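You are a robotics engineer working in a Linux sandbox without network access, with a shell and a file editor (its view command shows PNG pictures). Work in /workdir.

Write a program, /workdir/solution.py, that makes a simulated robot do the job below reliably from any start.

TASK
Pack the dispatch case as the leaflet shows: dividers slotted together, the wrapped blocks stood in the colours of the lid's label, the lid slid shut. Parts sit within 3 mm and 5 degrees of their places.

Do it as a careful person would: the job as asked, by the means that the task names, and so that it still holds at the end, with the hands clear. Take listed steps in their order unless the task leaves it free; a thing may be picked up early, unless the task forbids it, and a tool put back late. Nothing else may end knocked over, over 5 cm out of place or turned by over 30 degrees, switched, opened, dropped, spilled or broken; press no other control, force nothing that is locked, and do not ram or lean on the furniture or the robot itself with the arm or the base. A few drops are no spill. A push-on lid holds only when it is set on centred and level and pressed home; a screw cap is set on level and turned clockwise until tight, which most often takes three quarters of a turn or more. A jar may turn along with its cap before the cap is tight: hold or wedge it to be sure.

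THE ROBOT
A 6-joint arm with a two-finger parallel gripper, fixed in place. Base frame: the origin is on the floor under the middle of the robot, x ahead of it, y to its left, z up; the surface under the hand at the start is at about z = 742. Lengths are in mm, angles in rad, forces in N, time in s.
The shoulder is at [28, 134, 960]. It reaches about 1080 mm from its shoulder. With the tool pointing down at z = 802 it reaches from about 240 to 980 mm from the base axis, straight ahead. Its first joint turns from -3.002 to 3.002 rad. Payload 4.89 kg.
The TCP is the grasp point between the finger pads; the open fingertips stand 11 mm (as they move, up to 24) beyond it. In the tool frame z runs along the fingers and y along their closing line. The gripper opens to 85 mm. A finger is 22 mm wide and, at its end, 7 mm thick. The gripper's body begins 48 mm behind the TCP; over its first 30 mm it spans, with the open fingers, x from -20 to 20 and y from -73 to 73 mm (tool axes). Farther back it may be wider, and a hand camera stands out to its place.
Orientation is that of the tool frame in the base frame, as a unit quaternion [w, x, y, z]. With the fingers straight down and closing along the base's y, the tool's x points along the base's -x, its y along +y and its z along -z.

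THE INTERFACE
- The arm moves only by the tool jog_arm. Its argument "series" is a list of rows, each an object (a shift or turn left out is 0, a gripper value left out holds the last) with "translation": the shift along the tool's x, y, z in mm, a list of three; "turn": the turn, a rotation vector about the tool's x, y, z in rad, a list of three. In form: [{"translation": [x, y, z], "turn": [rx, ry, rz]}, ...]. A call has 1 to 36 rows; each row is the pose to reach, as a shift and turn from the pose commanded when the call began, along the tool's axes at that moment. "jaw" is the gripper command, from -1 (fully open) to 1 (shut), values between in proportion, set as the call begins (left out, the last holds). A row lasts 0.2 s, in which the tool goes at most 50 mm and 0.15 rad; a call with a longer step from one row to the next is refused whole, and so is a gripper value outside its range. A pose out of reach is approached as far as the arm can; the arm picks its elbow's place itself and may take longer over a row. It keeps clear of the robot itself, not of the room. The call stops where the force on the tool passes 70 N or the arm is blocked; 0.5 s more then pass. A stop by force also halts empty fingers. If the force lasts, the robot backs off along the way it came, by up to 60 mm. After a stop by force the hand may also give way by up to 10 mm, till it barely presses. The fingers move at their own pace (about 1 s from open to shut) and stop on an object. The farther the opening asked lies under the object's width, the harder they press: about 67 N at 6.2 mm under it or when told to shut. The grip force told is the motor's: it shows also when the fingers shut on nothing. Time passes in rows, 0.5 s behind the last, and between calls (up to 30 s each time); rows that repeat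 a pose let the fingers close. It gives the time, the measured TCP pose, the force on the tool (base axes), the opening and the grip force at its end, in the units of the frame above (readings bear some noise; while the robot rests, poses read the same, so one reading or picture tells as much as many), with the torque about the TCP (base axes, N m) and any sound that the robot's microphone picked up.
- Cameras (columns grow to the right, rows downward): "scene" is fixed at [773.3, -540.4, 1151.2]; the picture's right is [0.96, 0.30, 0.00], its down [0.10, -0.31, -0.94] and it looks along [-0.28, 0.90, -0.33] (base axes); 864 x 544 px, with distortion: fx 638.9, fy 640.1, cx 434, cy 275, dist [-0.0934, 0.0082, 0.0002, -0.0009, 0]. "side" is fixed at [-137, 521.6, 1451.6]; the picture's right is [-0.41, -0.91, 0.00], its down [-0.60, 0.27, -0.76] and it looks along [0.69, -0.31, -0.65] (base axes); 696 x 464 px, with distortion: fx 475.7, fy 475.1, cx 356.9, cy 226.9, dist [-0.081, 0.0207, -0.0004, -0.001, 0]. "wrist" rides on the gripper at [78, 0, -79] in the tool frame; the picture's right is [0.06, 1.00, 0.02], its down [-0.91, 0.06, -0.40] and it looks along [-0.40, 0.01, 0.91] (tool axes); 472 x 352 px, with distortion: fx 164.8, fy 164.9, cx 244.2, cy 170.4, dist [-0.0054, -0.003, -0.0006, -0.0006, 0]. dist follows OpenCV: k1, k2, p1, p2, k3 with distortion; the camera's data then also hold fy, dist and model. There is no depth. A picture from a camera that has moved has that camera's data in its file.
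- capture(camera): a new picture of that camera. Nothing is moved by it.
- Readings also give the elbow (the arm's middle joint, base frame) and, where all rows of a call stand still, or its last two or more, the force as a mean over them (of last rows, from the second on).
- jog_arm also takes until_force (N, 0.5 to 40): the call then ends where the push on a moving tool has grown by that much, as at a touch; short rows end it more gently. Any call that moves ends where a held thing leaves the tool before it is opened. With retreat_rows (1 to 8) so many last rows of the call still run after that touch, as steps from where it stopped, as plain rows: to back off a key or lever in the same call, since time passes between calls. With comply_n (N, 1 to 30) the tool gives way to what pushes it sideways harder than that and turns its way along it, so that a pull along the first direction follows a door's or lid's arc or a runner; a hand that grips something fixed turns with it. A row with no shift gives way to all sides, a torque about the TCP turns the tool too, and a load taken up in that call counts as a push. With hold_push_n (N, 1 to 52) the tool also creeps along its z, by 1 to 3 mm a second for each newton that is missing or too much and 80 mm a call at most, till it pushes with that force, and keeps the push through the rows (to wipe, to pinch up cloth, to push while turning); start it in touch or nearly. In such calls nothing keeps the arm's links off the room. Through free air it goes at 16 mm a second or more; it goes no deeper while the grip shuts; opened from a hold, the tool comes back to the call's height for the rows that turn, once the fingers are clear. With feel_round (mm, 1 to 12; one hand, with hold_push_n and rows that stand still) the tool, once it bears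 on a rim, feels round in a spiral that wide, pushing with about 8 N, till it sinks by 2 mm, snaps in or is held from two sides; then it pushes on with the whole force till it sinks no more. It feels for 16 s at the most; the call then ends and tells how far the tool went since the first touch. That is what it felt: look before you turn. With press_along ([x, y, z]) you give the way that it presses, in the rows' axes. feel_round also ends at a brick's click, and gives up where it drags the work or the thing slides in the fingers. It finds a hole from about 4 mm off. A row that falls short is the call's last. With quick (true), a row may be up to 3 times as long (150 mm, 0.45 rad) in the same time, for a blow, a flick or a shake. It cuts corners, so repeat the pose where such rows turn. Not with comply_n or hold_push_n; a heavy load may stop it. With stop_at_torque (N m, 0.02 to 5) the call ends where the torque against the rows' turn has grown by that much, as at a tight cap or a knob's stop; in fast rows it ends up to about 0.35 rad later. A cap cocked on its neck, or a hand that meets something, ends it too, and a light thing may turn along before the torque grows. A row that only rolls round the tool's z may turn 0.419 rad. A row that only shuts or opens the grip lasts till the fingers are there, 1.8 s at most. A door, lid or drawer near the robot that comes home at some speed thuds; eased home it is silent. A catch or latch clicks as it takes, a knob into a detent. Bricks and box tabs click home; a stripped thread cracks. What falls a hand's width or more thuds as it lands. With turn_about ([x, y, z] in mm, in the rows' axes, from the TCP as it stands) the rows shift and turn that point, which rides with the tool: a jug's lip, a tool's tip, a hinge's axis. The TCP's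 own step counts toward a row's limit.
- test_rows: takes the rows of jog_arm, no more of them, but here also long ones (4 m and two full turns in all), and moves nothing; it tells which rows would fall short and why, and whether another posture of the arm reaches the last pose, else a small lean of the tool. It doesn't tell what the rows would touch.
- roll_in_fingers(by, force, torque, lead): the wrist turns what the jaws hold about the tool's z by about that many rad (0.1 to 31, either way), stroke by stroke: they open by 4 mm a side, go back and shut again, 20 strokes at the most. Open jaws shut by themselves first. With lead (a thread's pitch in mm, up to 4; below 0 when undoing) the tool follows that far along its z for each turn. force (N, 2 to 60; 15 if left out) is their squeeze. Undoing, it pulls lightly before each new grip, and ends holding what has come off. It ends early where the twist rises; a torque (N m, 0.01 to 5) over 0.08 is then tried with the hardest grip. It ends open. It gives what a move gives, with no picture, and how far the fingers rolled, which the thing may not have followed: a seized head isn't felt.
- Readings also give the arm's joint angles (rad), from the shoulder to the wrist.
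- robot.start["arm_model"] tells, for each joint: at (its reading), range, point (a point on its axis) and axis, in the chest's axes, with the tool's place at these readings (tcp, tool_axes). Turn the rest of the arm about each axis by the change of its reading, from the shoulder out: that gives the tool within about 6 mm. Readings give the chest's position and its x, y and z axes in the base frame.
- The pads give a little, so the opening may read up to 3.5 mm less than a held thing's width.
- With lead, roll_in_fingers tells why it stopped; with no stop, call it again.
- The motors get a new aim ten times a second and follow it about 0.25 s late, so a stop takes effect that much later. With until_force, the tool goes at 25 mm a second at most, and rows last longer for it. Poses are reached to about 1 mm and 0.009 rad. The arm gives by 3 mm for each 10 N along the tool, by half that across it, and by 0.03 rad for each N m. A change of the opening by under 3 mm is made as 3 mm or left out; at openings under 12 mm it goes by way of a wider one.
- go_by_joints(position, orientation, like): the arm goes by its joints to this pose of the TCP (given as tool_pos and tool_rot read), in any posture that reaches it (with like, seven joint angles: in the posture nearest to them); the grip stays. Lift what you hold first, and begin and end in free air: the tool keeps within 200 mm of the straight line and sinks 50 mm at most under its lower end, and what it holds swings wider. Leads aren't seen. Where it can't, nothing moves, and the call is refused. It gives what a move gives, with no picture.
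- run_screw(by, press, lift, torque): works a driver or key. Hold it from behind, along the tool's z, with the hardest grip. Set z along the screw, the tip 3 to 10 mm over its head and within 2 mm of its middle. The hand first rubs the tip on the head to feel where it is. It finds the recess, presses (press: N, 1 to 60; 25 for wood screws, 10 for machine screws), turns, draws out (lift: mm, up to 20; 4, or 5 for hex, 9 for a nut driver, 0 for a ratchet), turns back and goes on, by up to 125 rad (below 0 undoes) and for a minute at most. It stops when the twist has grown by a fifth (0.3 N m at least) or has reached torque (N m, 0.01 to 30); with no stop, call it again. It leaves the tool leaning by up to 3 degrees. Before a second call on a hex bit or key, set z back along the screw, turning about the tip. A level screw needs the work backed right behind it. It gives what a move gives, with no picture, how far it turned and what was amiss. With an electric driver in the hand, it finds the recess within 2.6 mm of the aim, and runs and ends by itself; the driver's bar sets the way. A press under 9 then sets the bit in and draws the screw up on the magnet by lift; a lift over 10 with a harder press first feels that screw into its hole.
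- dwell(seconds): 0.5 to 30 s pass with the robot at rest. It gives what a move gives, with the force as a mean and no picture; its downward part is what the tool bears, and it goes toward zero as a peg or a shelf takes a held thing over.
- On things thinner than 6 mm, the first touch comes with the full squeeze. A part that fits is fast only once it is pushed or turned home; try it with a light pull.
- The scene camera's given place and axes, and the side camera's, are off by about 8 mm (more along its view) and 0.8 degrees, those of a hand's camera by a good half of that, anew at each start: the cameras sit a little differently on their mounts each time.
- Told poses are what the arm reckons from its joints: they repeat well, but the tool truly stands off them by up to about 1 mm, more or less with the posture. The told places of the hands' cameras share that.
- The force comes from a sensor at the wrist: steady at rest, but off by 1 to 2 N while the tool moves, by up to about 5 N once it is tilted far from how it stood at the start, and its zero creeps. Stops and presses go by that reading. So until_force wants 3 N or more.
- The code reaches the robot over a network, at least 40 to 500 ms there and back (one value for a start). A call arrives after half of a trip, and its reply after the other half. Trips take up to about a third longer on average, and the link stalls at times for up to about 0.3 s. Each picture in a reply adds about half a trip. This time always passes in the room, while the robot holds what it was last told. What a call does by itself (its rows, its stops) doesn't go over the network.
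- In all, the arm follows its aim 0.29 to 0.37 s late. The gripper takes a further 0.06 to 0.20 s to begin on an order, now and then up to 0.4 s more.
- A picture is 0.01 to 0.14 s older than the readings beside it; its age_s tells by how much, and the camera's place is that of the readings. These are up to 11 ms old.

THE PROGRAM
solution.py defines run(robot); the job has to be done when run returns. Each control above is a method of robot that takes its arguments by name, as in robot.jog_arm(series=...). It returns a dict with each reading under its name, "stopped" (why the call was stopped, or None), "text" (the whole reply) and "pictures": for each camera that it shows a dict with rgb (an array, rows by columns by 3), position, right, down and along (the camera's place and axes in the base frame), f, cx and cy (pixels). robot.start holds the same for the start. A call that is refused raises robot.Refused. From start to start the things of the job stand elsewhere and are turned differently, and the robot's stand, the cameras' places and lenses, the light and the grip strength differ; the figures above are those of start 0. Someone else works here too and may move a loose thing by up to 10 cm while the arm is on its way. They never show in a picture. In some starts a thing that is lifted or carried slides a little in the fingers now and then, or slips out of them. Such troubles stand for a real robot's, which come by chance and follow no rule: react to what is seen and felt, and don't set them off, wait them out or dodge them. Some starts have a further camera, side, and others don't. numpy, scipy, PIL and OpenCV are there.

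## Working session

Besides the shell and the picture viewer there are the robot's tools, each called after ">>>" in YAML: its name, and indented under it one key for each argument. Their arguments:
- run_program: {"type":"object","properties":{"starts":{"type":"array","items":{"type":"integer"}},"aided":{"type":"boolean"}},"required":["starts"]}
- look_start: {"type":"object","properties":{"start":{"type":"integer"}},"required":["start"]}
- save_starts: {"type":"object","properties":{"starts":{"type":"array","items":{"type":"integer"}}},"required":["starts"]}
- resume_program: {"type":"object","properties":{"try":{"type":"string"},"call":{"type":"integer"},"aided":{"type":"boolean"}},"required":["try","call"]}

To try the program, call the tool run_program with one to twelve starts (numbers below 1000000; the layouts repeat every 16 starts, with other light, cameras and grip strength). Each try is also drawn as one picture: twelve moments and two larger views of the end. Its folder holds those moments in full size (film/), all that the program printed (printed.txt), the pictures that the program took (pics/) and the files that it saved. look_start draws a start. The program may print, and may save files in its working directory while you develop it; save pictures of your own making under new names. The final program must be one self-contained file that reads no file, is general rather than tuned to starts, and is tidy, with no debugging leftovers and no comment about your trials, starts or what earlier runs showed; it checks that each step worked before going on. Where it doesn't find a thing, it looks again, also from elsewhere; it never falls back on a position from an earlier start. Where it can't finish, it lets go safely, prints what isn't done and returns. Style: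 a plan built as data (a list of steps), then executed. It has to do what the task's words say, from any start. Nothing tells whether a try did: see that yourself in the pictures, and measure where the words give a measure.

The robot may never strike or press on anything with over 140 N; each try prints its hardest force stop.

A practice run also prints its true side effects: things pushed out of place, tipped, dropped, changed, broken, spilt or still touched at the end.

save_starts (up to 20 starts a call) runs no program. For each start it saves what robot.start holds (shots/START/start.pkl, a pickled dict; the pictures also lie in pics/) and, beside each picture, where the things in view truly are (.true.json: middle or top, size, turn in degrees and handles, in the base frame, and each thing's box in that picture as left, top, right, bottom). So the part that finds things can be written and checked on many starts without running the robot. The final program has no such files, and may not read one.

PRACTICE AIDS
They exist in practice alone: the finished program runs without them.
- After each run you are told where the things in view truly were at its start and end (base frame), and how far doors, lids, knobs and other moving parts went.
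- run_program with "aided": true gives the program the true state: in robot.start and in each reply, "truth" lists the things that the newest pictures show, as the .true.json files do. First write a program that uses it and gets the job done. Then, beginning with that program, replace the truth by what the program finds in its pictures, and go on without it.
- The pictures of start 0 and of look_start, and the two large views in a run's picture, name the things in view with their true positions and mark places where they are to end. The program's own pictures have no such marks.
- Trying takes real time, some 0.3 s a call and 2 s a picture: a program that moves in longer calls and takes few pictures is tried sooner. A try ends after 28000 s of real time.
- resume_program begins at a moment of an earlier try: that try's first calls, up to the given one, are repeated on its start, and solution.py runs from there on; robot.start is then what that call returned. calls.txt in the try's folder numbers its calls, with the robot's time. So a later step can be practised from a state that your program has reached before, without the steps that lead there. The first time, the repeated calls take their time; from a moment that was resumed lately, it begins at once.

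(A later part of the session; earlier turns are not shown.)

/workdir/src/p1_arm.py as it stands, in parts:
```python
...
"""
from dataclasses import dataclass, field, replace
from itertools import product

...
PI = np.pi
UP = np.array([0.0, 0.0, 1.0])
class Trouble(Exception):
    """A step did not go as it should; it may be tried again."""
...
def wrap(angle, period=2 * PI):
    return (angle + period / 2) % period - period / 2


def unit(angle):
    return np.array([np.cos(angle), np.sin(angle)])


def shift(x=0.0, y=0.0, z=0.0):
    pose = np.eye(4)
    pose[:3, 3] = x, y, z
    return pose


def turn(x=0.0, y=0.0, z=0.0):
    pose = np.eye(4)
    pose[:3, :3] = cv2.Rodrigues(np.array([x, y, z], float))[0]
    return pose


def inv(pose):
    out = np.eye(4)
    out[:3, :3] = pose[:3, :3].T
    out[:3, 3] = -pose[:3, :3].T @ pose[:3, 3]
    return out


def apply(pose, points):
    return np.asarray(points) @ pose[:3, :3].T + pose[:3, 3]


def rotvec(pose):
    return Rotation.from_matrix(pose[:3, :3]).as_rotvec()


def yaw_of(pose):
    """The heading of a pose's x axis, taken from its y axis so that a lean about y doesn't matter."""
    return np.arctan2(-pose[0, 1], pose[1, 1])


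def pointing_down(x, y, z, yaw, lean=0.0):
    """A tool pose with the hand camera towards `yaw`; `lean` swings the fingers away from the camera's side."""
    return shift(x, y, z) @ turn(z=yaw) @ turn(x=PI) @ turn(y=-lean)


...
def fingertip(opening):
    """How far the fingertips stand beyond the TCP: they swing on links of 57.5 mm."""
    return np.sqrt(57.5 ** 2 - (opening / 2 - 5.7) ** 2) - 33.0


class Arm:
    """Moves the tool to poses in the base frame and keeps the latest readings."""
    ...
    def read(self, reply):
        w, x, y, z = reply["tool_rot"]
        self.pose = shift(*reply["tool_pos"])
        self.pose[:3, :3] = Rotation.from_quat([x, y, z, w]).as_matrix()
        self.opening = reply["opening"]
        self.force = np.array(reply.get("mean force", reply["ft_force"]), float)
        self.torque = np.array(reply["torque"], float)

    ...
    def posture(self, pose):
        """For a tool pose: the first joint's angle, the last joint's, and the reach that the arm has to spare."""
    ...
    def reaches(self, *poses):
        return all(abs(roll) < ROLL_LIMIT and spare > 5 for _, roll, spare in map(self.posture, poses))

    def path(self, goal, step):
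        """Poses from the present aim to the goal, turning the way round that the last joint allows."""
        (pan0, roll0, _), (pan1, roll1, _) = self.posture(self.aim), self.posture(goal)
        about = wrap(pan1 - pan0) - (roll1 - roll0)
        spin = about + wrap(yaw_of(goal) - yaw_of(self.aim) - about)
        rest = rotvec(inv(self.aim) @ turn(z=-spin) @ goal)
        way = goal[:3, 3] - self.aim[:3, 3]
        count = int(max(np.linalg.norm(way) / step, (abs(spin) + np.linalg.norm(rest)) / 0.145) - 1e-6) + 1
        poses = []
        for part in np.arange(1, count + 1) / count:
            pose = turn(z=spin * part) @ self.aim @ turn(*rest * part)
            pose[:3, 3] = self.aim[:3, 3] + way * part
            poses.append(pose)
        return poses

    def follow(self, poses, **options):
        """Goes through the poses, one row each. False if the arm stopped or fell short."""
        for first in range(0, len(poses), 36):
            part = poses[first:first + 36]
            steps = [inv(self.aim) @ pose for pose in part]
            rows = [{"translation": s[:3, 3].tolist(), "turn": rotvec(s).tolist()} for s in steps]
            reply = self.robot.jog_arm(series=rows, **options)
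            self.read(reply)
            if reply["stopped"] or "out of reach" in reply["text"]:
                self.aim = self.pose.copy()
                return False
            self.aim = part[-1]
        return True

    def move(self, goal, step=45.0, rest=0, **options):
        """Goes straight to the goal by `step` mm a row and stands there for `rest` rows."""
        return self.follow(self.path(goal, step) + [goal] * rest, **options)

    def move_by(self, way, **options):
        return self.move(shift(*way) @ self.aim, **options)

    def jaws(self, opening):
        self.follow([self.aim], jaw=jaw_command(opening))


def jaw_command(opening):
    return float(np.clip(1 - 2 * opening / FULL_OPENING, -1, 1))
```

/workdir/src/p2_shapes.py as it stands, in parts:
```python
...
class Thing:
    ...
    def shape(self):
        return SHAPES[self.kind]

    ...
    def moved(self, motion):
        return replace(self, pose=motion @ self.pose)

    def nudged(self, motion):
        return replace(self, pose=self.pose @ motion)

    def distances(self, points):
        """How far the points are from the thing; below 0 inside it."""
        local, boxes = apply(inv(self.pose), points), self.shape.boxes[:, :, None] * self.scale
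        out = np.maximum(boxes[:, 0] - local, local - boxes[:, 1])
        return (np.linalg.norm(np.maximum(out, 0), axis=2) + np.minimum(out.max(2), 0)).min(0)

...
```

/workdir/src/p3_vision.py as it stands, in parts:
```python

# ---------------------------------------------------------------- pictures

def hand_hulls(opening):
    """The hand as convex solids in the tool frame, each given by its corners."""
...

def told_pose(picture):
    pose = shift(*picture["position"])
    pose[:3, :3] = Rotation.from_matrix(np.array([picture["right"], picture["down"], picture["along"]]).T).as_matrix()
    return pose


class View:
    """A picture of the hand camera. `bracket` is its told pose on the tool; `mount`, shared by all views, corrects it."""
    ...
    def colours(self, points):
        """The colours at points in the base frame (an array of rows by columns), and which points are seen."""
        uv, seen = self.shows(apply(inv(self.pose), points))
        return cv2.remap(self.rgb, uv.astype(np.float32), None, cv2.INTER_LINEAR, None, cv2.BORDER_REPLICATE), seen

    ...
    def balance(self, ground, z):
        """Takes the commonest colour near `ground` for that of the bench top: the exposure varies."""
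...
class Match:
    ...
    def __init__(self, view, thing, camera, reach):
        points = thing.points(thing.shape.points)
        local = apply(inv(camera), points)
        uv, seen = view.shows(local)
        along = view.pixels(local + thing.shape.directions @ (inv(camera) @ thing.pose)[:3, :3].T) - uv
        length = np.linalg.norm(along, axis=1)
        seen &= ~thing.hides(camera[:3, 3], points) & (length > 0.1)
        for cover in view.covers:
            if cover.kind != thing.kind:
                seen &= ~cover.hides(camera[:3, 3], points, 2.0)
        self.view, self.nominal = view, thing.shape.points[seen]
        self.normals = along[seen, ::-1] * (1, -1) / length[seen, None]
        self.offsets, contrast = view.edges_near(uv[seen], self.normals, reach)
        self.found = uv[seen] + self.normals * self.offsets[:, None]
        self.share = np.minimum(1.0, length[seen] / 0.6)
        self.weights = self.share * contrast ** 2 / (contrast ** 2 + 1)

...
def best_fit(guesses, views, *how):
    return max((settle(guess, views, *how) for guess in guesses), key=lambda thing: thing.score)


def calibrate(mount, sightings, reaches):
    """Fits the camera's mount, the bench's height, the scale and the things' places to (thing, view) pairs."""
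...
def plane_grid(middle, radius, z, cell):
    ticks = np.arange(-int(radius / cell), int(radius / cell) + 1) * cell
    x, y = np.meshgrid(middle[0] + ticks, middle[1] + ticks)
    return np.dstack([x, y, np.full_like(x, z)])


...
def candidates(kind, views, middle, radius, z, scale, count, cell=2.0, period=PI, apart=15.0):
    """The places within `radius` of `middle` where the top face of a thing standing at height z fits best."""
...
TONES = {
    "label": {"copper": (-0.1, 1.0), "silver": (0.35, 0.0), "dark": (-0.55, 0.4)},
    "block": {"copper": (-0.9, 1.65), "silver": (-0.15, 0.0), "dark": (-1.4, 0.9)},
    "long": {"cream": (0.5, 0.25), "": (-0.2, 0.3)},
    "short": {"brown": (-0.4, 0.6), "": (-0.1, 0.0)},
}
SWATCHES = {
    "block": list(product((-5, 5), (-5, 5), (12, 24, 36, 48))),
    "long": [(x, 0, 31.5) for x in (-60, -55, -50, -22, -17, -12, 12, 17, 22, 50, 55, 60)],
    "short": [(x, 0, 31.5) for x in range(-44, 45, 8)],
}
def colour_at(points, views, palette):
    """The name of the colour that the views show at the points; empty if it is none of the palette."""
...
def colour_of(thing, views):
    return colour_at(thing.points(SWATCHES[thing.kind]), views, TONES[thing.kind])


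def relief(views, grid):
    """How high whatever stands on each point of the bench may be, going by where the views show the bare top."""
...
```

View /workdir/dev/a.png

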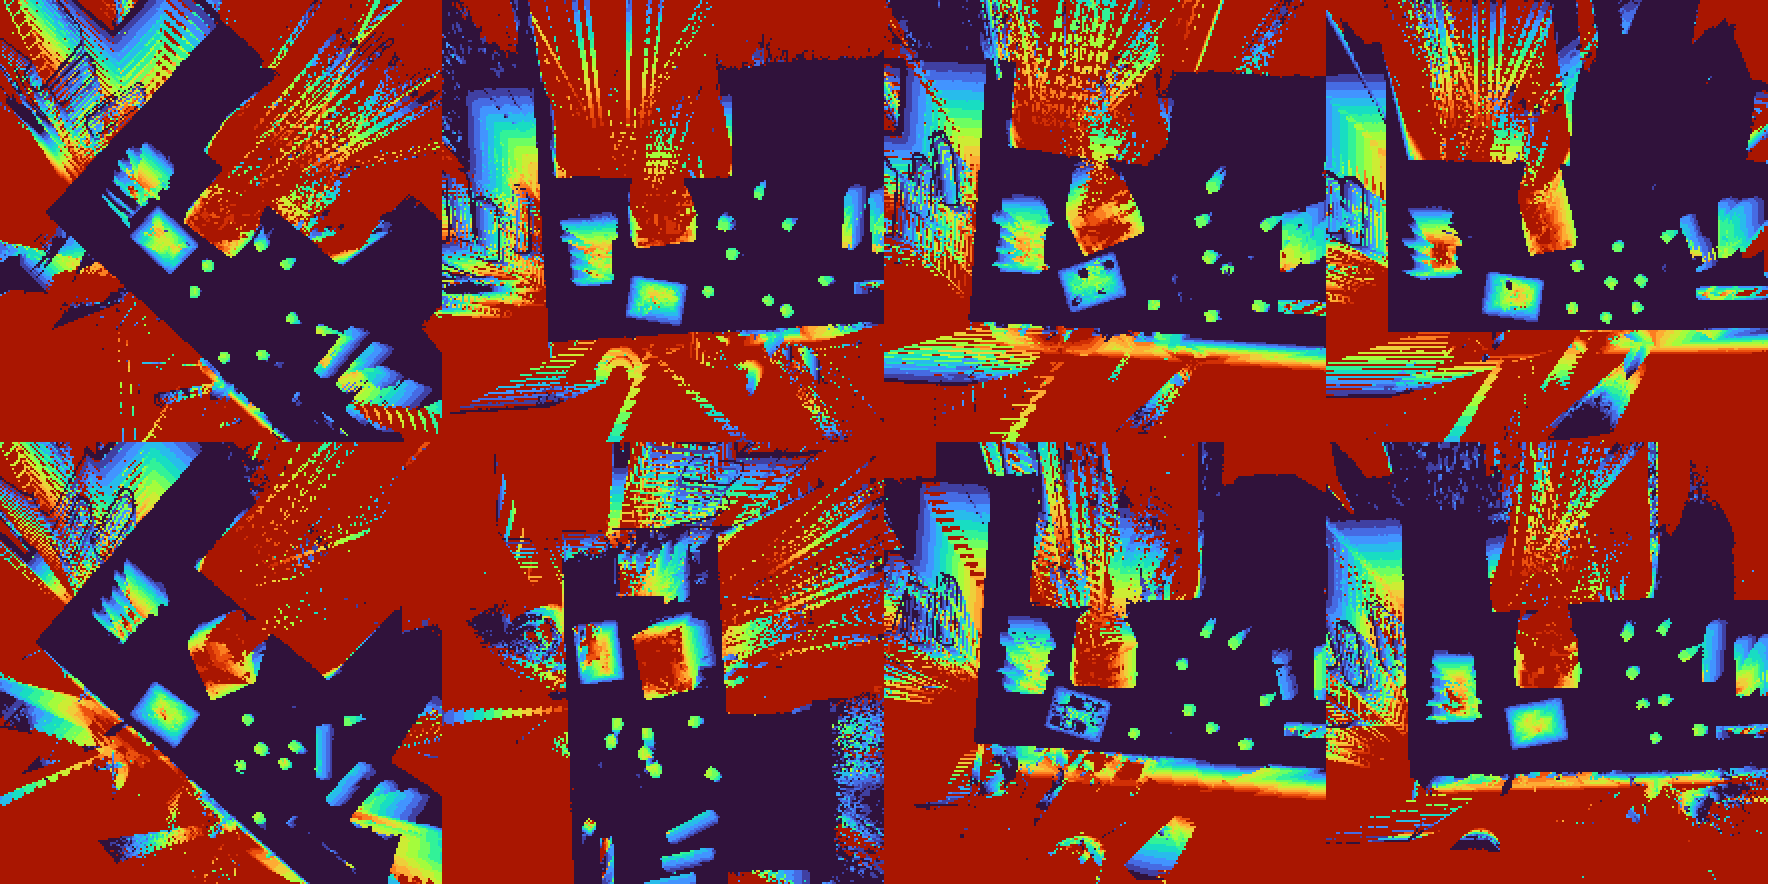

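```bash
cd /workdir && python3 - <<'E'
p='src/p1_arm.py'; s=open(p).read()
old=s[s.index('    def path(self, goal, step):'):s.index('    def follow(')]
new='''    def path(self, start, goal, step=45.0):
        """Poses `step` mm apart on the straight way to the goal, turning the way round that the last joint allows."""
        (pan0, roll0, _), (pan1, roll1, _) = self.posture(start), self.posture(goal)
        about = wrap(pan1 - pan0) - (roll1 - roll0)
        spin = about + wrap(yaw_of(goal) - yaw_of(start) - about)
        rest = rotvec(inv(start) @ turn(z=-spin) @ goal)
        way = goal[:3, 3] - start[:3, 3]
        count = int(max(np.linalg.norm(way) / step, (abs(spin) + np.linalg.norm(rest)) / 0.145) - 1e-6) + 1
        poses = []
        for part in np.arange(1, count + 1) / count:
            pose = turn(z=spin * part) @ start @ turn(*rest * part)
            pose[:3, 3] = start[:3, 3] + way * part
            poses.append(pose)
        return poses

'''
s=s.replace(old,new).replace("self.path(goal, step) +","self.path(self.aim, goal, step) +")
s=s.replace('''        self.opening = reply["opening"]
''','''        self.opening, self.squeeze = reply["opening"], reply["gripper_force"]
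''')
s=s.replace("from itertools import product","from itertools import combinations, product").replace("from dataclasses import dataclass, field, replace\n","from dataclasses import dataclass, replace\nfrom functools import lru_cache\n")
open(p,'w').write(s)

p='src/p3_vision.py'; s=open(p).read()
s=s.replace('''def told_pose(picture):''','''@lru_cache
def hand_points(opening):
    """Points all over the hand, its camera and the wrist, in the tool frame."""
    boxes = [((20, 100), (-25, 25), (-115, -70)), ((-62, -30), (-25, 25), (-120, -73)), ((-45, 45), (-45, 45), (-300, -120))]
    hulls = hand_hulls(opening) + [np.array(list(product(*box))) for box in boxes]
    lines = [np.linspace(a, b, 5) for hull in hulls for a, b in combinations(hull, 2)]
    return np.unique(np.vstack(lines).round(1), axis=0)


def told_pose(picture):''')
s=s.replace("            if cover.kind != thing.kind:\n","            if cover.kind != thing.kind or cover.kind in SWATCHES and np.linalg.norm(cover.xy - thing.xy) > 24:\n")
open(p,'w').write(s)
E
cat > src/p4_bench.py <<'E'


# ---------------------------------------------------------------- the bench

BENCH_Z = 742.0
CRUISE = 175.0
CAMERA_OUT = 80.0
ON_BENCH = (6, 6, 0, 0, 0, 0.15, 0)
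SEARCHES = {  # kind: how many places are tried, the turn that leaves it alike, its foot's height, the least merit
    "long": (6, PI, 3, 0.3), "short": (14, PI, 3, 0.3), "block": (40, PI / 2, 0, 0.16),
}


class Bench:
    """Knows what stands where, from the pictures of the hand camera, and moves the hand about above it all."""

    def __init__(self, robot, arm):
        self.robot, self.arm = robot, arm
        self.bracket, self.mount = inv(arm.pose) @ told_pose(robot.start["pictures"]["wrist"]), np.eye(4)
        self.z, self.scale, self.ground = BENCH_Z, 1.0, np.zeros(3)
        self.case = self.leaflet = self.grid = self.heights = None
        self.label = {}
        self.loose = []     # parts on the bench
        self.packed = []    # parts in the case, in its frame
        self.held = None    # the part in the hand, in the tool's frame

    def things(self):
        fixed = [thing for thing in (self.case, self.leaflet) if thing]
        return fixed + self.loose + [part.moved(self.case.pose) for part in self.packed]

    # ---- room to move

    def bulk(self, tool, opening):
        return apply(tool, hand_points(round(opening)))

    def clearance(self, points, ignore=None):
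        """How far the points keep from the bench and the known things."""
        low = points[:, 2].min() - self.z
        return min([low] + [thing.distances(points).min() for thing in self.things() if thing is not ignore])

    def crowding(self, points):
        """How deep the points may reach into things that are no part of the job."""
        cells = (points[:, 1::-1] - self.grid[0, 0, 1::-1]) / (self.grid[0, 1, 0] - self.grid[0, 0, 0])
        heights = map_coordinates(self.heights, cells.T, order=0, mode="nearest")
        return max(0.0, (heights + self.z - points[:, 2]).max())

    def rise(self):
        lack = self.z + CRUISE - self.arm.aim[2, 3]
        if lack > 1:
            self.arm.move_by(lack * UP, step=25)

    def travel(self, goal, **options):
        """Goes up, across and down to the goal, keeping in front of the leaflet."""
        self.rise()
        arm, over = self.arm, shift(z=max(0.0, self.z + CRUISE - goal[2, 3])) @ goal
        across = arm.path(arm.aim, over)
        if self.leaflet:
            points = hand_points(round(arm.opening))[::7]
            points = np.vstack([points, self.held.points(self.held.shape.points)]) if self.held else points
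            lack = 20 - min(self.leaflet.distances(apply(pose, points)).min() for pose in across)
            if lack > 0:
                back = shift(*-self.leaflet.pose[:3, 1] * (2 * lack + 20))
                corners = [arm.aim, back @ arm.aim, back @ over, over]
                across = [pose for a, b in zip(corners, corners[1:]) for pose in arm.path(a, b)]
        if not arm.follow(across + [over] + arm.path(over, goal, 25) + [goal], **options):
            raise Trouble("the arm was stopped on its way")

    # ---- looking

    def look(self):
        picture = self.robot.capture(camera="wrist")["pictures"]["wrist"]
        view = View(picture, self.bracket, self.mount, self.arm.opening)
        view.balance(self.ground, self.z)
        view.covers = [thing for thing in self.things() if thing is not self.leaflet]
        view.covers += [self.held.moved(view.tool)] if self.held else []
        return view

    def look_from(self, xy, height, roll=0.0, lean=0.0):
        """A view with the TCP over `xy`, or as near as the arm gets; at roll 0 the camera is on the robot's side."""
        bearing = self.arm.bearing(xy)
        for nearer in range(0, 600, 20):
            pose = pointing_down(*(xy - nearer * unit(bearing)), self.z + height, bearing + PI + roll, lean)
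            if self.arm.posture(pose)[2] > 30:
                break
        self.travel(pose)
        return self.look()

    def sweep(self, wide=False):
        """Views all along the bench, from in front of the leaflet."""
        middle = apply(inv(self.leaflet.pose), self.case.pose[:3, 3])[0]
        way, side = (1.3, -1) if wide else (1.0, 1)
        stops = [(x, -200, side * PI / 2, 0.0) for x in (-300, -150, 0, 150, 300)]
        stops += [(x, -190, 0.0, 0.15) for x in (420, 220, 20, -200)]
        return [self.look_from(apply(self.leaflet.pose, (middle + way * x, y, 0))[:2], 190, roll, lean)
                for x, y, roll, lean in stops]

    # ---- finding things

    def find_lid(self, views, middle, radius, spread=ON_BENCH):
        lid = best_fit(candidates("lid", views, middle, radius, self.z, self.scale, 4, cell=3), views, spread)
        return lid if lid and lid.score > 0.45 else None

    def find_case(self, views, middle, radius):
        guesses = candidates("case", views, middle, radius, self.z, self.scale, 3, cell=3, period=2 * PI)
        case = best_fit([guess.nudged(turn(z=flip)) for guess in guesses for flip in (0, PI)], views)
        if not case or case.score < 0.4:
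            raise Trouble("the case is not to be seen")
        self.case = case
        for view in views:
            view.covers = [cover for cover in view.covers if cover.kind != "case"] + [case]

    def find_leaflet(self, views):
        away = unit(self.arm.bearing(self.case.xy))
        feet = candidates("leaflet", views, self.case.xy + 110 * away, 200, self.z, 1.0, 2, cell=4, apart=40)
        guesses = [replace(foot.nudged(shift(x=along) @ turn(z=PI * (foot.pose[:2, 1] @ away < 0))), scale=scale)
                   for foot in feet for along, scale in ((0, 1.0), (-25, 0.92), (25, 0.92))]
        leaflet = best_fit(guesses, views, (30, 5, 0, 0, 0, 0.03, 0.1), (16, 10, 6, 3, 1.5))
        if not leaflet or leaflet.score < 0.35:
            raise Trouble("the leaflet is not to be seen")
        self.leaflet = leaflet

    def find_parts(self, kind, views, middle, radius):
        """Adds the parts of a kind that stand on the bench, the surest first."""
        count, period, foot, least = SEARCHES[kind]
        found = []
        for guess in candidates(kind, views, middle, radius, self.z + foot, self.scale, count, period=period):
            if colour_of(guess, views):
                part = self.refit(guess, views)
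                found.append(replace(part, score=part.score * guess.score, colour=colour_of(part, views)))
        for part in sorted(found, key=lambda part: -part.score):
            if part.score > least and part.colour and self.clearance(part.points(SWATCHES[kind])) > 8:
                self.loose.append(part)

    @staticmethod
    def refit(part, views):
        if part.kind in DIVIDER_HALF:
            return best_fit([part.nudged(shift(x=x)) for x in (0, -5, 5)], views, (4, 4, 1.5, 0, 0, 0.1, 0))
        return settle(part, views)

    def take_stock(self, views):
        """Finds the case and all loose parts anew, and how high everything else on the bench stands."""
        self.find_case(views, self.case.xy, 150)
        lid = self.find_lid(views, self.case.xy, 450)
        self.loose = [lid] if lid else []
        for kind in SEARCHES:
            self.find_parts(kind, views, self.case.xy, 560)
        self.grid = plane_grid(self.case.xy, 620, self.z, 5)
        heights, cells = relief(views, self.grid), self.grid.reshape(-1, 3) + 4 * UP
        for thing in self.things():
            heights[thing.distances(cells).reshape(heights.shape) < 12] = 0
        self.heights = cv2.dilate(heights, np.ones((3, 3), np.uint8))

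    def survey(self, wide=False):
        self.loose = []
        self.take_stock(self.sweep(wide))

    def check_case(self, view):
        """Follows small shifts of the case."""
        case = settle(self.case, [view], (5, 5, 0, 0, 0, 0.05, 0), (6, 3, 2, 1.5))
        if case.score < 0.3:
            raise Trouble("the case is not where it was")
        self.case = case

    # ---- the first look round

    def spot_lid(self):
        """Looks for the lid from high up, first where the scene camera points."""
        scene = self.robot.start["pictures"]["scene"]
        eye, along = np.array(scene["position"]), np.array(scene["along"])
        bearing = self.arm.bearing(eye + along * (self.z + 60 - eye[2]) / along[2])
        for aside in (0.0, 0.5, -0.5, -1.0, 0.1, 1.0):
            view = self.look_from(self.arm.shoulder[:2] + 480 * unit(bearing + aside), 300, lean=0.2)
            lid = self.find_lid([view], view.pose[:2, 3], 450, (8, 8, 15, 0, 0, 0.1, 0))
            if lid:
                return lid, view
        raise Trouble("the lid is not to be seen")

    def calibrate(self, things, views, reaches):
        score = calibrate(self.mount, list(product(things, views)), reaches)
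        if score < 0.45:
            self.mount[:] = np.eye(4)
            raise Trouble("the views don't agree")
        self.z, self.scale = things[0].pose[2, 3], things[0].scale

    def get_bearings(self):
        """Finds everything, reads the label, and measures the camera's mount, the bench's height and the scale."""
        self.case, self.loose = None, []
        lid, lookout = self.spot_lid()
        over = lid.xy + 30 * unit(self.arm.bearing(lid.xy))
        views = [lookout] + [self.look_from(over, 135, roll) for roll in (-2.4, -0.9, 0.7, 2.2)]
        self.calibrate([lid], views, (10, 8, 6, 4, 2.5, 1.5))
        ring = lid.points([[(*unit(angle) * (115, 95), 0) for angle in np.linspace(0, 2 * PI, 60)]])
        around = np.vstack([colours[seen] for colours, seen in (view.colours(ring) for view in views)])
        self.ground = np.log(np.median(around, axis=0) + 10)
        for view in views:
            view.balance(self.ground, self.z)
        self.read_label(lid, views)
        self.find_case(views, lid.xy, 380)
        self.find_leaflet(views)
        sweep = self.sweep()
        self.calibrate([lid, self.case], views + sweep, (4, 2.5, 1.5, 1.5))
        self.leaflet.pose[2, 3] = self.z
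        self.take_stock(sweep)

    def read_label(self, lid, views):
        for column, row in product(COLUMNS, ROWS):
            x, y = LABEL_PITCH * (column, row)
            swatch = lid.points([(x + np.sign(x) * a, y + b, BOARD) for a in (3, 7) for b in (-5, 0, 5)])
            self.label[column, row] = colour_at(swatch, views, TONES["label"])
        if not all(self.label.values()):
            raise Trouble("the label can't be read")

    def raise_by(self, error):
        """Takes up a felt error of height: everything seen, and so the camera too, is that much higher."""
        self.z += error
        for thing in [self.case, self.leaflet] + self.loose:
            thing.pose = shift(z=error) @ thing.pose
        self.mount[:] = inv(self.bracket) @ shift(z=-error) @ self.bracket @ self.mount
E
cat > src/p5_skills.py <<'E'


# ---------------------------------------------------------------- handling the parts

@dataclass(frozen=True)
class Hold:
    """How a kind of part is held: its width there, the height of the fingertips on it, and the jaws' openings."""
    width: float
    tips: float
    room: float
    squeeze: float


HOLDS = {
    "long": Hold(BOARD, DIVIDER_TOP - 13, 16, 7), "short": Hold(BOARD, DIVIDER_TOP - 13, 16, 7),
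    "block": Hold(BLOCK_SIDE, BLOCK_TOP - 13, 12, 5), "lid": Hold(KNOB_WIDTH, 10, 20, 8),
}
RELEASE_ROOM = 7.0


class Packer:
    """The steps of the job. Each checks its own work and raises Trouble where that fails."""

    def __init__(self, robot):
        self.arm = Arm(robot)
        self.bench = Bench(robot, self.arm)

    def width(self, kind):
        return HOLDS[kind].width * self.bench.scale

    def grip(self, kind, yaw, lean=0.0):
        """The tool's pose in the frame of a part that it holds."""
        height = HOLDS[kind].tips * self.bench.scale + 3 - 12 * abs(lean)
        return pointing_down(0, 0, height, yaw, lean) @ shift(z=3 - fingertip(self.width(kind)))

    def merit(self, tool, opening, ignore=None):
        """How well the hand can stand at a pose; below 0 it can't."""
        if not self.arm.reaches(tool, shift(z=self.bench.z + CRUISE - tool[2, 3]) @ tool):
            return -100.0
        points = self.bench.bulk(tool, opening)
        room = self.bench.clearance(points, ignore) - 1
        drawbacks = self.bench.crowding(points) / 40 + 0.1 * self.arm.posture(tool)[1] ** 2
        return min(room, 4.0) / (1 + drawbacks) if room > 0 else room

    # ---- touching

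    def touch(self, x, y, z, yaws, margin, force):
        """Sets the shut fingers down on a point of the case. Returns how much higher than `z` they met it."""
        bench, arm = self.bench, self.arm

        def tool(yaw, above):
            return bench.case.at(x, y, z) @ pointing_down(0, 0, fingertip(0) + above, yaw)

        yaw = max(yaws, key=lambda yaw: self.merit(tool(yaw, 5), 0))
        bench.travel(tool(yaw, RIM - z + 20), jaw=1.0)
        bench.check_case(bench.look())
        arm.move(tool(yaw, RIM - z + margin), step=15)
        free = arm.follow(arm.path(arm.aim, tool(yaw, margin), 5) + arm.path(tool(yaw, margin), tool(yaw, -margin - 4), 1),
                          until_force=force)
        error = arm.pose[2, 3] - tool(yaw, 0)[2, 3]
        bench.rise()
        if free:
            raise Trouble("the fingers met nothing")
        return error

    def get_ready(self):
        self.bench.get_bearings()
        self.bench.raise_by(self.touch(WALL / 2 - CASE_X, 0, RIM, np.arange(4) * PI / 2, 8, 5))

    # ---- taking and letting go

    def holding(self):
        held = self.bench.held
        return bool(held) and self.arm.squeeze > 8 and abs(self.arm.opening + 1 - self.width(held.kind)) < 3.2

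    def take(self, part, grip):
        bench, arm, hold = self.bench, self.arm, HOLDS[part.kind]
        bench.travel(shift(z=55) @ part.pose @ grip, jaw=jaw_command(self.width(part.kind) + hold.room))
        view = bench.look()
        seen = bench.refit(part, [view])
        if seen.score < 0.3 or part.colour and colour_of(seen, [view]) != part.colour:
            raise Trouble("the part is not where it was")
        goal = seen.pose @ grip
        arm.move(shift(z=24) @ goal, step=15, rest=1)
        if not arm.move(shift(*arm.aim[:3, 3] - arm.pose[:3, 3]) @ goal, step=4, until_force=6):
            raise Trouble("the fingers met something on the way down")
        arm.jaws(self.width(part.kind) - hold.squeeze)
        bench.loose.remove(part)
        bench.held = replace(part, pose=inv(grip))
        if not self.holding():
            self.let_go()
            raise Trouble("the fingers didn't close on the part")
        arm.move_by(20 * UP, step=7)

    def let_go(self):
        self.arm.jaws(max(self.arm.opening, self.width(self.bench.held.kind)) + RELEASE_ROOM)
        self.bench.held = None

    def best_grip(self, parts, leans):
        """The merit of the best grip on any of the parts, that part, and the grip."""
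        options = []
        for part, lean in product(parts, leans):
            for yaw in np.arange(0, 2 * PI, SEARCHES[part.kind][1]):
                grip = self.grip(part.kind, yaw, lean)
                merit = self.merit(part.pose @ grip, self.width(part.kind) + HOLDS[part.kind].room, part)
                options.append((merit, part, grip))
        return max(options, key=lambda option: option[0] * (1 + option[1].score))

    def fetch(self, kind, colour, wanted):
        """Takes one of the `wanted` likeliest parts of a kind and colour with the hand upright."""
        parts = [part for part in self.bench.loose if (part.kind, part.colour) == (kind, colour)]
        parts = sorted(parts, key=lambda part: -part.score)[:wanted]
        if not parts:
            raise Trouble("no such part is to be seen")
        merit, part, grip = self.best_grip(parts, [0.0])
        if merit > 0:
            return self.take(part, grip)
        for lean in (0.25, 0.45, 0.65, 0.85):
            merit, part, grip = self.best_grip(parts, [lean, -lean])
            if merit > 0:
                self.take(part, grip)
                return self.take(*self.best_grip([self.set_down()], [0.0])[1:])
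        raise Trouble("the hand can't get at the part")

    def set_down(self):
        """Stands the held part on a free place of the bench."""
        bench, arm, held = self.bench, self.arm, self.bench.held
        cells = bench.grid.reshape(-1, 3)
        room = cv2.distanceTransform(np.uint8(bench.heights == 0), cv2.DIST_L2, 5).ravel() * 5
        room = np.min([room] + [thing.distances(cells + 4 * UP) for thing in bench.things()], axis=0)
        room = np.minimum(room - np.abs(held.shape.boxes[0, 0, :2]).max(), 45)
        cost = np.linalg.norm(cells[:, :2] - arm.aim[:2, 3], axis=1) - 15 * room
        cost += 20 * np.maximum(0, np.abs(np.linalg.norm(cells[:, :2] - arm.shoulder[:2], axis=1) - 690) - 150)
        places = [shift(*cell[:2], bench.z) @ turn(z=yaw) for cell in cells[np.argsort(cost)[:200:25]]
                  for yaw in np.arange(8) * PI / 4]
        place = max(places, key=lambda place: self.merit(place @ inv(held.pose), arm.opening + RELEASE_ROOM))
        bench.travel(shift(z=65) @ place @ inv(held.pose))
        goal = place @ inv(self.check_held(bench.look()).pose)
        arm.move(shift(z=62) @ goal)
        arm.follow(arm.path(arm.aim, shift(z=5) @ goal, 5) + arm.path(shift(z=5) @ goal, shift(z=-1) @ goal, 1),
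                   until_force=4)
        if arm.pose[2, 3] - goal[2, 3] > 4:
            raise Trouble("the part met something on the way down")
        self.let_go()
        arm.move_by(40 * UP, step=10)
        bench.loose.append(replace(held, pose=place))
        return bench.loose[-1]

    # ---- bringing a part to the case

    def check_held(self, view):
        """Sees how the held part sits in the fingers."""
        bench = self.bench
        if not self.holding():
            raise Trouble("the part has slipped out of the fingers")
        part = bench.held.moved(view.tool)
        pads = inv(bench.held.pose) @ shift(z=fingertip(self.arm.opening) - 6)
        spread = (2, 1, 2, 0.02, 0.03, 0.05, 0) if part.kind == "lid" else (2, 0.3, 1, 0, 0.015, 0.004, 0)
        part = settle(part, [view], spread, (6, 4, 2.5, 1.5), pads)
        bench.held = replace(bench.held, pose=inv(view.tool) @ part.pose)
        return bench.held

    def line_up(self, place, tolerance):
        """Brings the held part to a pose in the case's frame, going by pictures that show both."""
        bench, arm = self.bench, self.arm
        for _ in range(5):
            view = bench.look()
            bench.check_case(view)
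            part = self.check_held(view).moved(view.tool)
            correction = bench.case.pose @ place @ inv(part.pose)
            points = part.points(part.shape.points)
            miss = np.linalg.norm(apply(correction, points) - points, axis=1).max()
            if miss < tolerance:
                return
            if not arm.move(correction @ arm.aim, step=4, rest=2, until_force=6):
                raise Trouble("the part met something")

    def turned_best(self, place, yaws, drops):
        """The place, turned so that the hand has most room, and from how far above it the part must be let go."""
        bench = self.bench

        def merit(yaw, drop):
            tool = bench.case.pose @ shift(z=drop) @ place @ turn(z=yaw) @ inv(bench.held.pose)
            return self.merit(tool, self.width(bench.held.kind) + RELEASE_ROOM)

        for drop in drops:
            best, yaw = max((merit(yaw, drop), yaw) for yaw in yaws)
            if best > 0:
                return place @ turn(z=yaw), drop
        raise Trouble("the hand has no room at the case")

    def lower_in(self, place, tolerance):
        """Lowers the held part into the case as far as the hand has room, and lets go."""
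        bench, arm = self.bench, self.arm
        yaws = np.arange(0, 2 * PI, SEARCHES[bench.held.kind][1])
        place, drop = self.turned_best(place, yaws, np.arange(1, 45, 1.5))
        rim = (RIM - FLOOR) * bench.scale
        bench.travel(bench.case.pose @ shift(z=rim + 15) @ place @ inv(bench.held.pose))
        for x, y in ((0, 0), (0, 0.7), (0, -0.7), (1, 0), (-1, 0)):
            self.line_up(shift(z=rim + 3) @ place @ shift(x, y), tolerance)
            start = arm.aim
            slow = shift(z=-20) @ start
            if arm.follow(arm.path(start, slow, 1.5) + arm.path(slow, shift(z=drop - rim - 3) @ start, 3), until_force=4):
                break
            sunk = start[2, 3] - arm.pose[2, 3]
            print("blocked", round(sunk, 1), "of", round(rim + 3 - drop, 1))
            if sunk > rim - drop - 3:
                break
            arm.move(start, step=10, rest=1)
        else:
            raise Trouble("the part doesn't go in")
        part = replace(bench.held, pose=place)
        self.let_go()
        arm.move_by((rim + 10 - drop) * UP, step=12, rest=1)
        return part

    # ---- the steps

    def slot_divider(self, kind, x, y, yaw):
        bench = self.bench
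        if not bench.held:
            wanted = {"long": 2, "short": 3}[kind] - sum(part.kind == kind for part in bench.packed)
            self.fetch(kind, next(iter(TONES[kind])), wanted)
        part = self.lower_in(shift(*np.multiply((x, y, FLOOR), bench.scale)) @ turn(z=yaw), 0.5)
        proud = self.touch(x, y, FLOOR + DIVIDER_TOP, (yaw, yaw + PI), 4, 8)
        print(kind, "proud", round(proud, 1))
        if abs(proud) > 2:
            raise Trouble("the divider isn't seated")
        bench.packed.append(part)

    def stand_block(self, column, row):
        bench = self.bench
        colour = bench.label[column, row]
        if not bench.held:
            wanted = list(bench.label.values()).count(colour) - sum(part.colour == colour for part in bench.packed)
            self.fetch("block", colour, wanted)
        part = self.lower_in(shift(*np.multiply((column * PITCH, row * PITCH, FLOOR), bench.scale)), 1.0)
        view = bench.look()
        bench.check_case(view)
        seen = settle(part.moved(bench.case.pose), [view], (2, 2, 0, 0, 0, 0.1, 0))
        bench.packed.append(part)

    def slide_lid(self):
        bench, arm = self.bench, self.arm
        height = (SILL + LIP - BOARD) / 2 * bench.scale
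        entry = shift((CASE_X + LID_X) * bench.scale + 4, 0, height)
        shut = shift((WALL - CASE_X + LID_X) * bench.scale, 0, height)
        if not bench.held:
            lids = [part for part in bench.loose if part.kind == "lid"]
            if not lids:
                raise Trouble("the lid is not to be seen")
            lid = lids[0]

            def merit(flip, yaw):
                grip = self.grip("lid", yaw)
                poses = [lid.pose @ turn(z=flip), bench.case.pose @ entry, bench.case.pose @ shift(z=3) @ shut]
                return min(self.merit(pose @ grip, 40, lid) for pose in poses) * (2 - np.cos(yaw))

            flip, yaw = max(product((0, PI), np.arange(4) * PI / 2), key=lambda option: merit(*option))
            lid.pose = lid.pose @ turn(z=flip)
            self.take(lid, self.grip("lid", yaw))
        bench.travel(bench.case.pose @ shift(z=30) @ entry @ inv(bench.held.pose))
        for z in (0, 0.8, -0.8, 1.6, -1.6):
            self.line_up(shift(z=z) @ entry, 0.5)
            start, inward = arm.aim, -bench.case.pose[:3, 0]
            arm.move_by(12 * inward, step=1.5, rest=1, until_force=4)
            view = bench.look()
            bench.check_case(view)
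            at = inv(bench.case.pose) @ view.tool @ self.check_held(view).pose
            print("lid in", round(entry[0, 3] - at[0, 3], 1))
            if entry[0, 3] - at[0, 3] > 10:
                break
            arm.move(start, step=5, rest=1)
        else:
            raise Trouble("the lid doesn't go in")
        arm.move_by((at[0, 3] - shut[0, 3] - 5) * inward, step=5, until_force=8)
        arm.move_by(6.5 * inward, step=1, until_force=4)
        self.let_go()
        arm.move_by(40 * UP, step=10, rest=1)
        view = bench.look()
        bench.check_case(view)
        lid = settle(Thing("lid", bench.case.pose @ shut, bench.scale), [view], (5, 2, 2, 0.02, 0.02, 0.03, 0))
        print("lid", (inv(bench.case.pose @ shut) @ lid.pose)[:3, 3].round(1), round(lid.score, 2))

    def recover(self, wide):
        """Gets clear and looks at everything afresh."""
        if self.bench.held and not self.holding():
            self.let_go()
        self.bench.rise()
        if self.bench.heights is not None:
            self.bench.survey(wide)
E
cat > src/p6_plan.py <<'E'


# ---------------------------------------------------------------- the job

ATTEMPTS = 3


def plan():
    """The leaflet's steps in its order, each as (name, action, arguments)."""
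    steps = [("find the parts and read the label", Packer.get_ready, ())]
    steps += [(f"slot in long divider {n}", Packer.slot_divider, ("long", 0, y * PITCH, 0))
              for n, y in enumerate((0.5, -0.5), 1)]
    steps += [(f"slot in short divider {n}", Packer.slot_divider, ("short", x * PITCH, 0, PI / 2))
              for n, x in enumerate((-1, 0, 1), 1)]
    steps += [(f"stand block {n} of row {m}", Packer.stand_block, (column, row))
              for m, row in enumerate(ROWS, 1) for n, column in enumerate(COLUMNS, 1)]
    return steps + [("slide the lid shut", Packer.slide_lid, ())]


def run(robot):
    packer, steps = Packer(robot), plan()
    for index, (name, action, arguments) in enumerate(steps):
        for attempt in range(ATTEMPTS):
            try:
                if attempt:
                    packer.recover(wide=attempt % 2 == 0)
                action(packer, *arguments)
                break
            except Trouble as trouble:
                print(f"{name}: {trouble}")
        else:
            print("Not done:", "; ".join(step[0] for step in steps[index:]))
            return
    print("The case is packed and shut.")
E
python3 - <<'E'
p='/workdir/src/p3_vision.py'; s=open(p).read()
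s=s.replace("key=lambda thing: thing.score)\n\n\ndef calibrate","key=lambda thing: thing.score, default=None)\n\n\ndef calibrate")
open(p,'w').write(s)
E
cat > dev/tail.py <<'E'


# ======== development logging
import sys as _sys, time as _time, pickle as _pickle, builtins as _b, traceback as _tb
np.set_printoptions(precision=2, suppress=True, linewidth=200)
_L=[]; _FITS=[]; _N=[0]; _TR={}; _VIEWS={}; _B=[None]; _OUT=[]
def _log(*a): _L.append(f"[{_N[0]}] "+" ".join(str(x) for x in a))
def print(*a): _log("PRINT",*a); _OUT.append(f"[{_N[0]}]"+" ".join(str(x) for x in a)[:110])
class _Robot:
    def __init__(s,r): s.r=r; s.start=r.start; s.Refused=r.Refused; s.truth(r.start)
    def truth(s,o):
        for t in o.get('truth') or []:
            p=np.array(t['centre'],float); old=_TR.setdefault(t['name'],[])
            if not any(np.linalg.norm(p-q)<2.5 and abs(y-t.get('yaw',0))<2.5 for q,y in old):
                old.append((p,t.get('yaw',0))); _log("TRUTH",t['name'],t['centre'],t.get('yaw'),t.get('foot_top_z'))
    def __getattr__(s,n):
        def call(**k):
            o=getattr(s.r,n)(**k); _N[0]+=1; s.truth(o)
            if n!='capture':
                f=_sys._getframe(1)
                while f.f_code.co_name in ('follow','move','move_by','jaws','_follow'): f=f.f_back
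                snd=[x for x in o['text'].split('\n') if 'sound' in x.lower() or 'reach' in x.lower() or 'thud' in x.lower() or 'click' in x.lower()]
                _log(f.f_code.co_name,f.f_lineno,len(k.get('series',[])),{a:round(b,2) if isinstance(b,float) else b for a,b in k.items() if a!='series'} or '','t',o['time'],o['tool_pos'],'F',o.get('mean force',o['ft_force']),'T',o['torque'],'op',o['opening'],o['gripper_force'],o['stopped'] or '',snd or '')
            return o
        return call
_settle=settle
def settle(thing,views,*a,**k):
    r=_settle(thing,views,*a,**k)
    if len(views)==1:
        f=_sys._getframe(1)
        while f.f_code.co_name in ('<genexpr>','best_fit','refit'): f=f.f_back
        d=inv(thing.pose)@r.pose
        _log('  fit',f.f_code.co_name,r.kind,r.colour,r.pose[:3,3],round(np.degrees(yaw_of(r.pose)),1),'d',d[:3,3],(rotvec(d)*1000).round(0),'sc',round(r.score,2))
        _FITS.append((getattr(views[0],'n',0),r.kind,r.pose,r.scale,r.score,f.f_code.co_name))
    return r
_look=Bench.look
def _lk(self,*a,**k):
    v=_look(self,*a,**k); v.n=_N[0]; _B[0]=self
    _VIEWS[v.n]=dict(opening=self.arm.opening,mount=self.mount.copy(),bracket=self.bracket,ground=self.ground,z=self.z,by=_sys._getframe(1).f_code.co_name,
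        covers=[(c.kind,c.pose.copy(),c.scale,c.score,c.colour) for c in v.covers])
    return v
Bench.look=_lk
_stock=Bench.take_stock
def _ts(self,*a,**k):
    t=_time.process_time(); r=_stock(self,*a,**k)
    _log('STOCK',round(_time.process_time()-t,1),'z',round(self.z,1),'scale',round(self.scale,3),'mount',self.mount[:3,3],rotvec(self.mount)*1000)
    for t in [self.case,self.leaflet]+self.loose: _log('    ',t.kind,t.colour,t.pose[:3,3],round(np.degrees(yaw_of(t.pose)),1),round(t.pose[2,2],2),round(t.score,2))
    return r
Bench.take_stock=_ts
_plan=plan
def plan():
    def wrap_(name,act):
        def f(*a): _log('=====',name); return act(*a)
        return f
    return [(n,wrap_(n,a),*g) for n,a,*g in _plan()]
_run=run
def run(robot):
    try: _run(_Robot(robot))
    except Exception: _log(_tb.format_exc()); _OUT.append(_tb.format_exc()[-600:])
    finally:
        open('log.txt','w').write("\n".join(_L)+"\n"); _pickle.dump((_VIEWS,_FITS),open('views.pkl','wb'))
        _b.print("\n".join(_OUT[-3:]),'cpu',round(_time.process_time()))
E
cat > build.sh <<'E'
#!/bin/bash
cd /workdir; if [ "$1" = final ]; then cat src/p*.py > solution.py; else cat src/p*.py dev/tail.py $1 > solution.py; fi; python3 -c "import solution" && wc -l solution.py
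E
chmod +x build.sh; ./build.sh
```

```text
1217 solution.py
```

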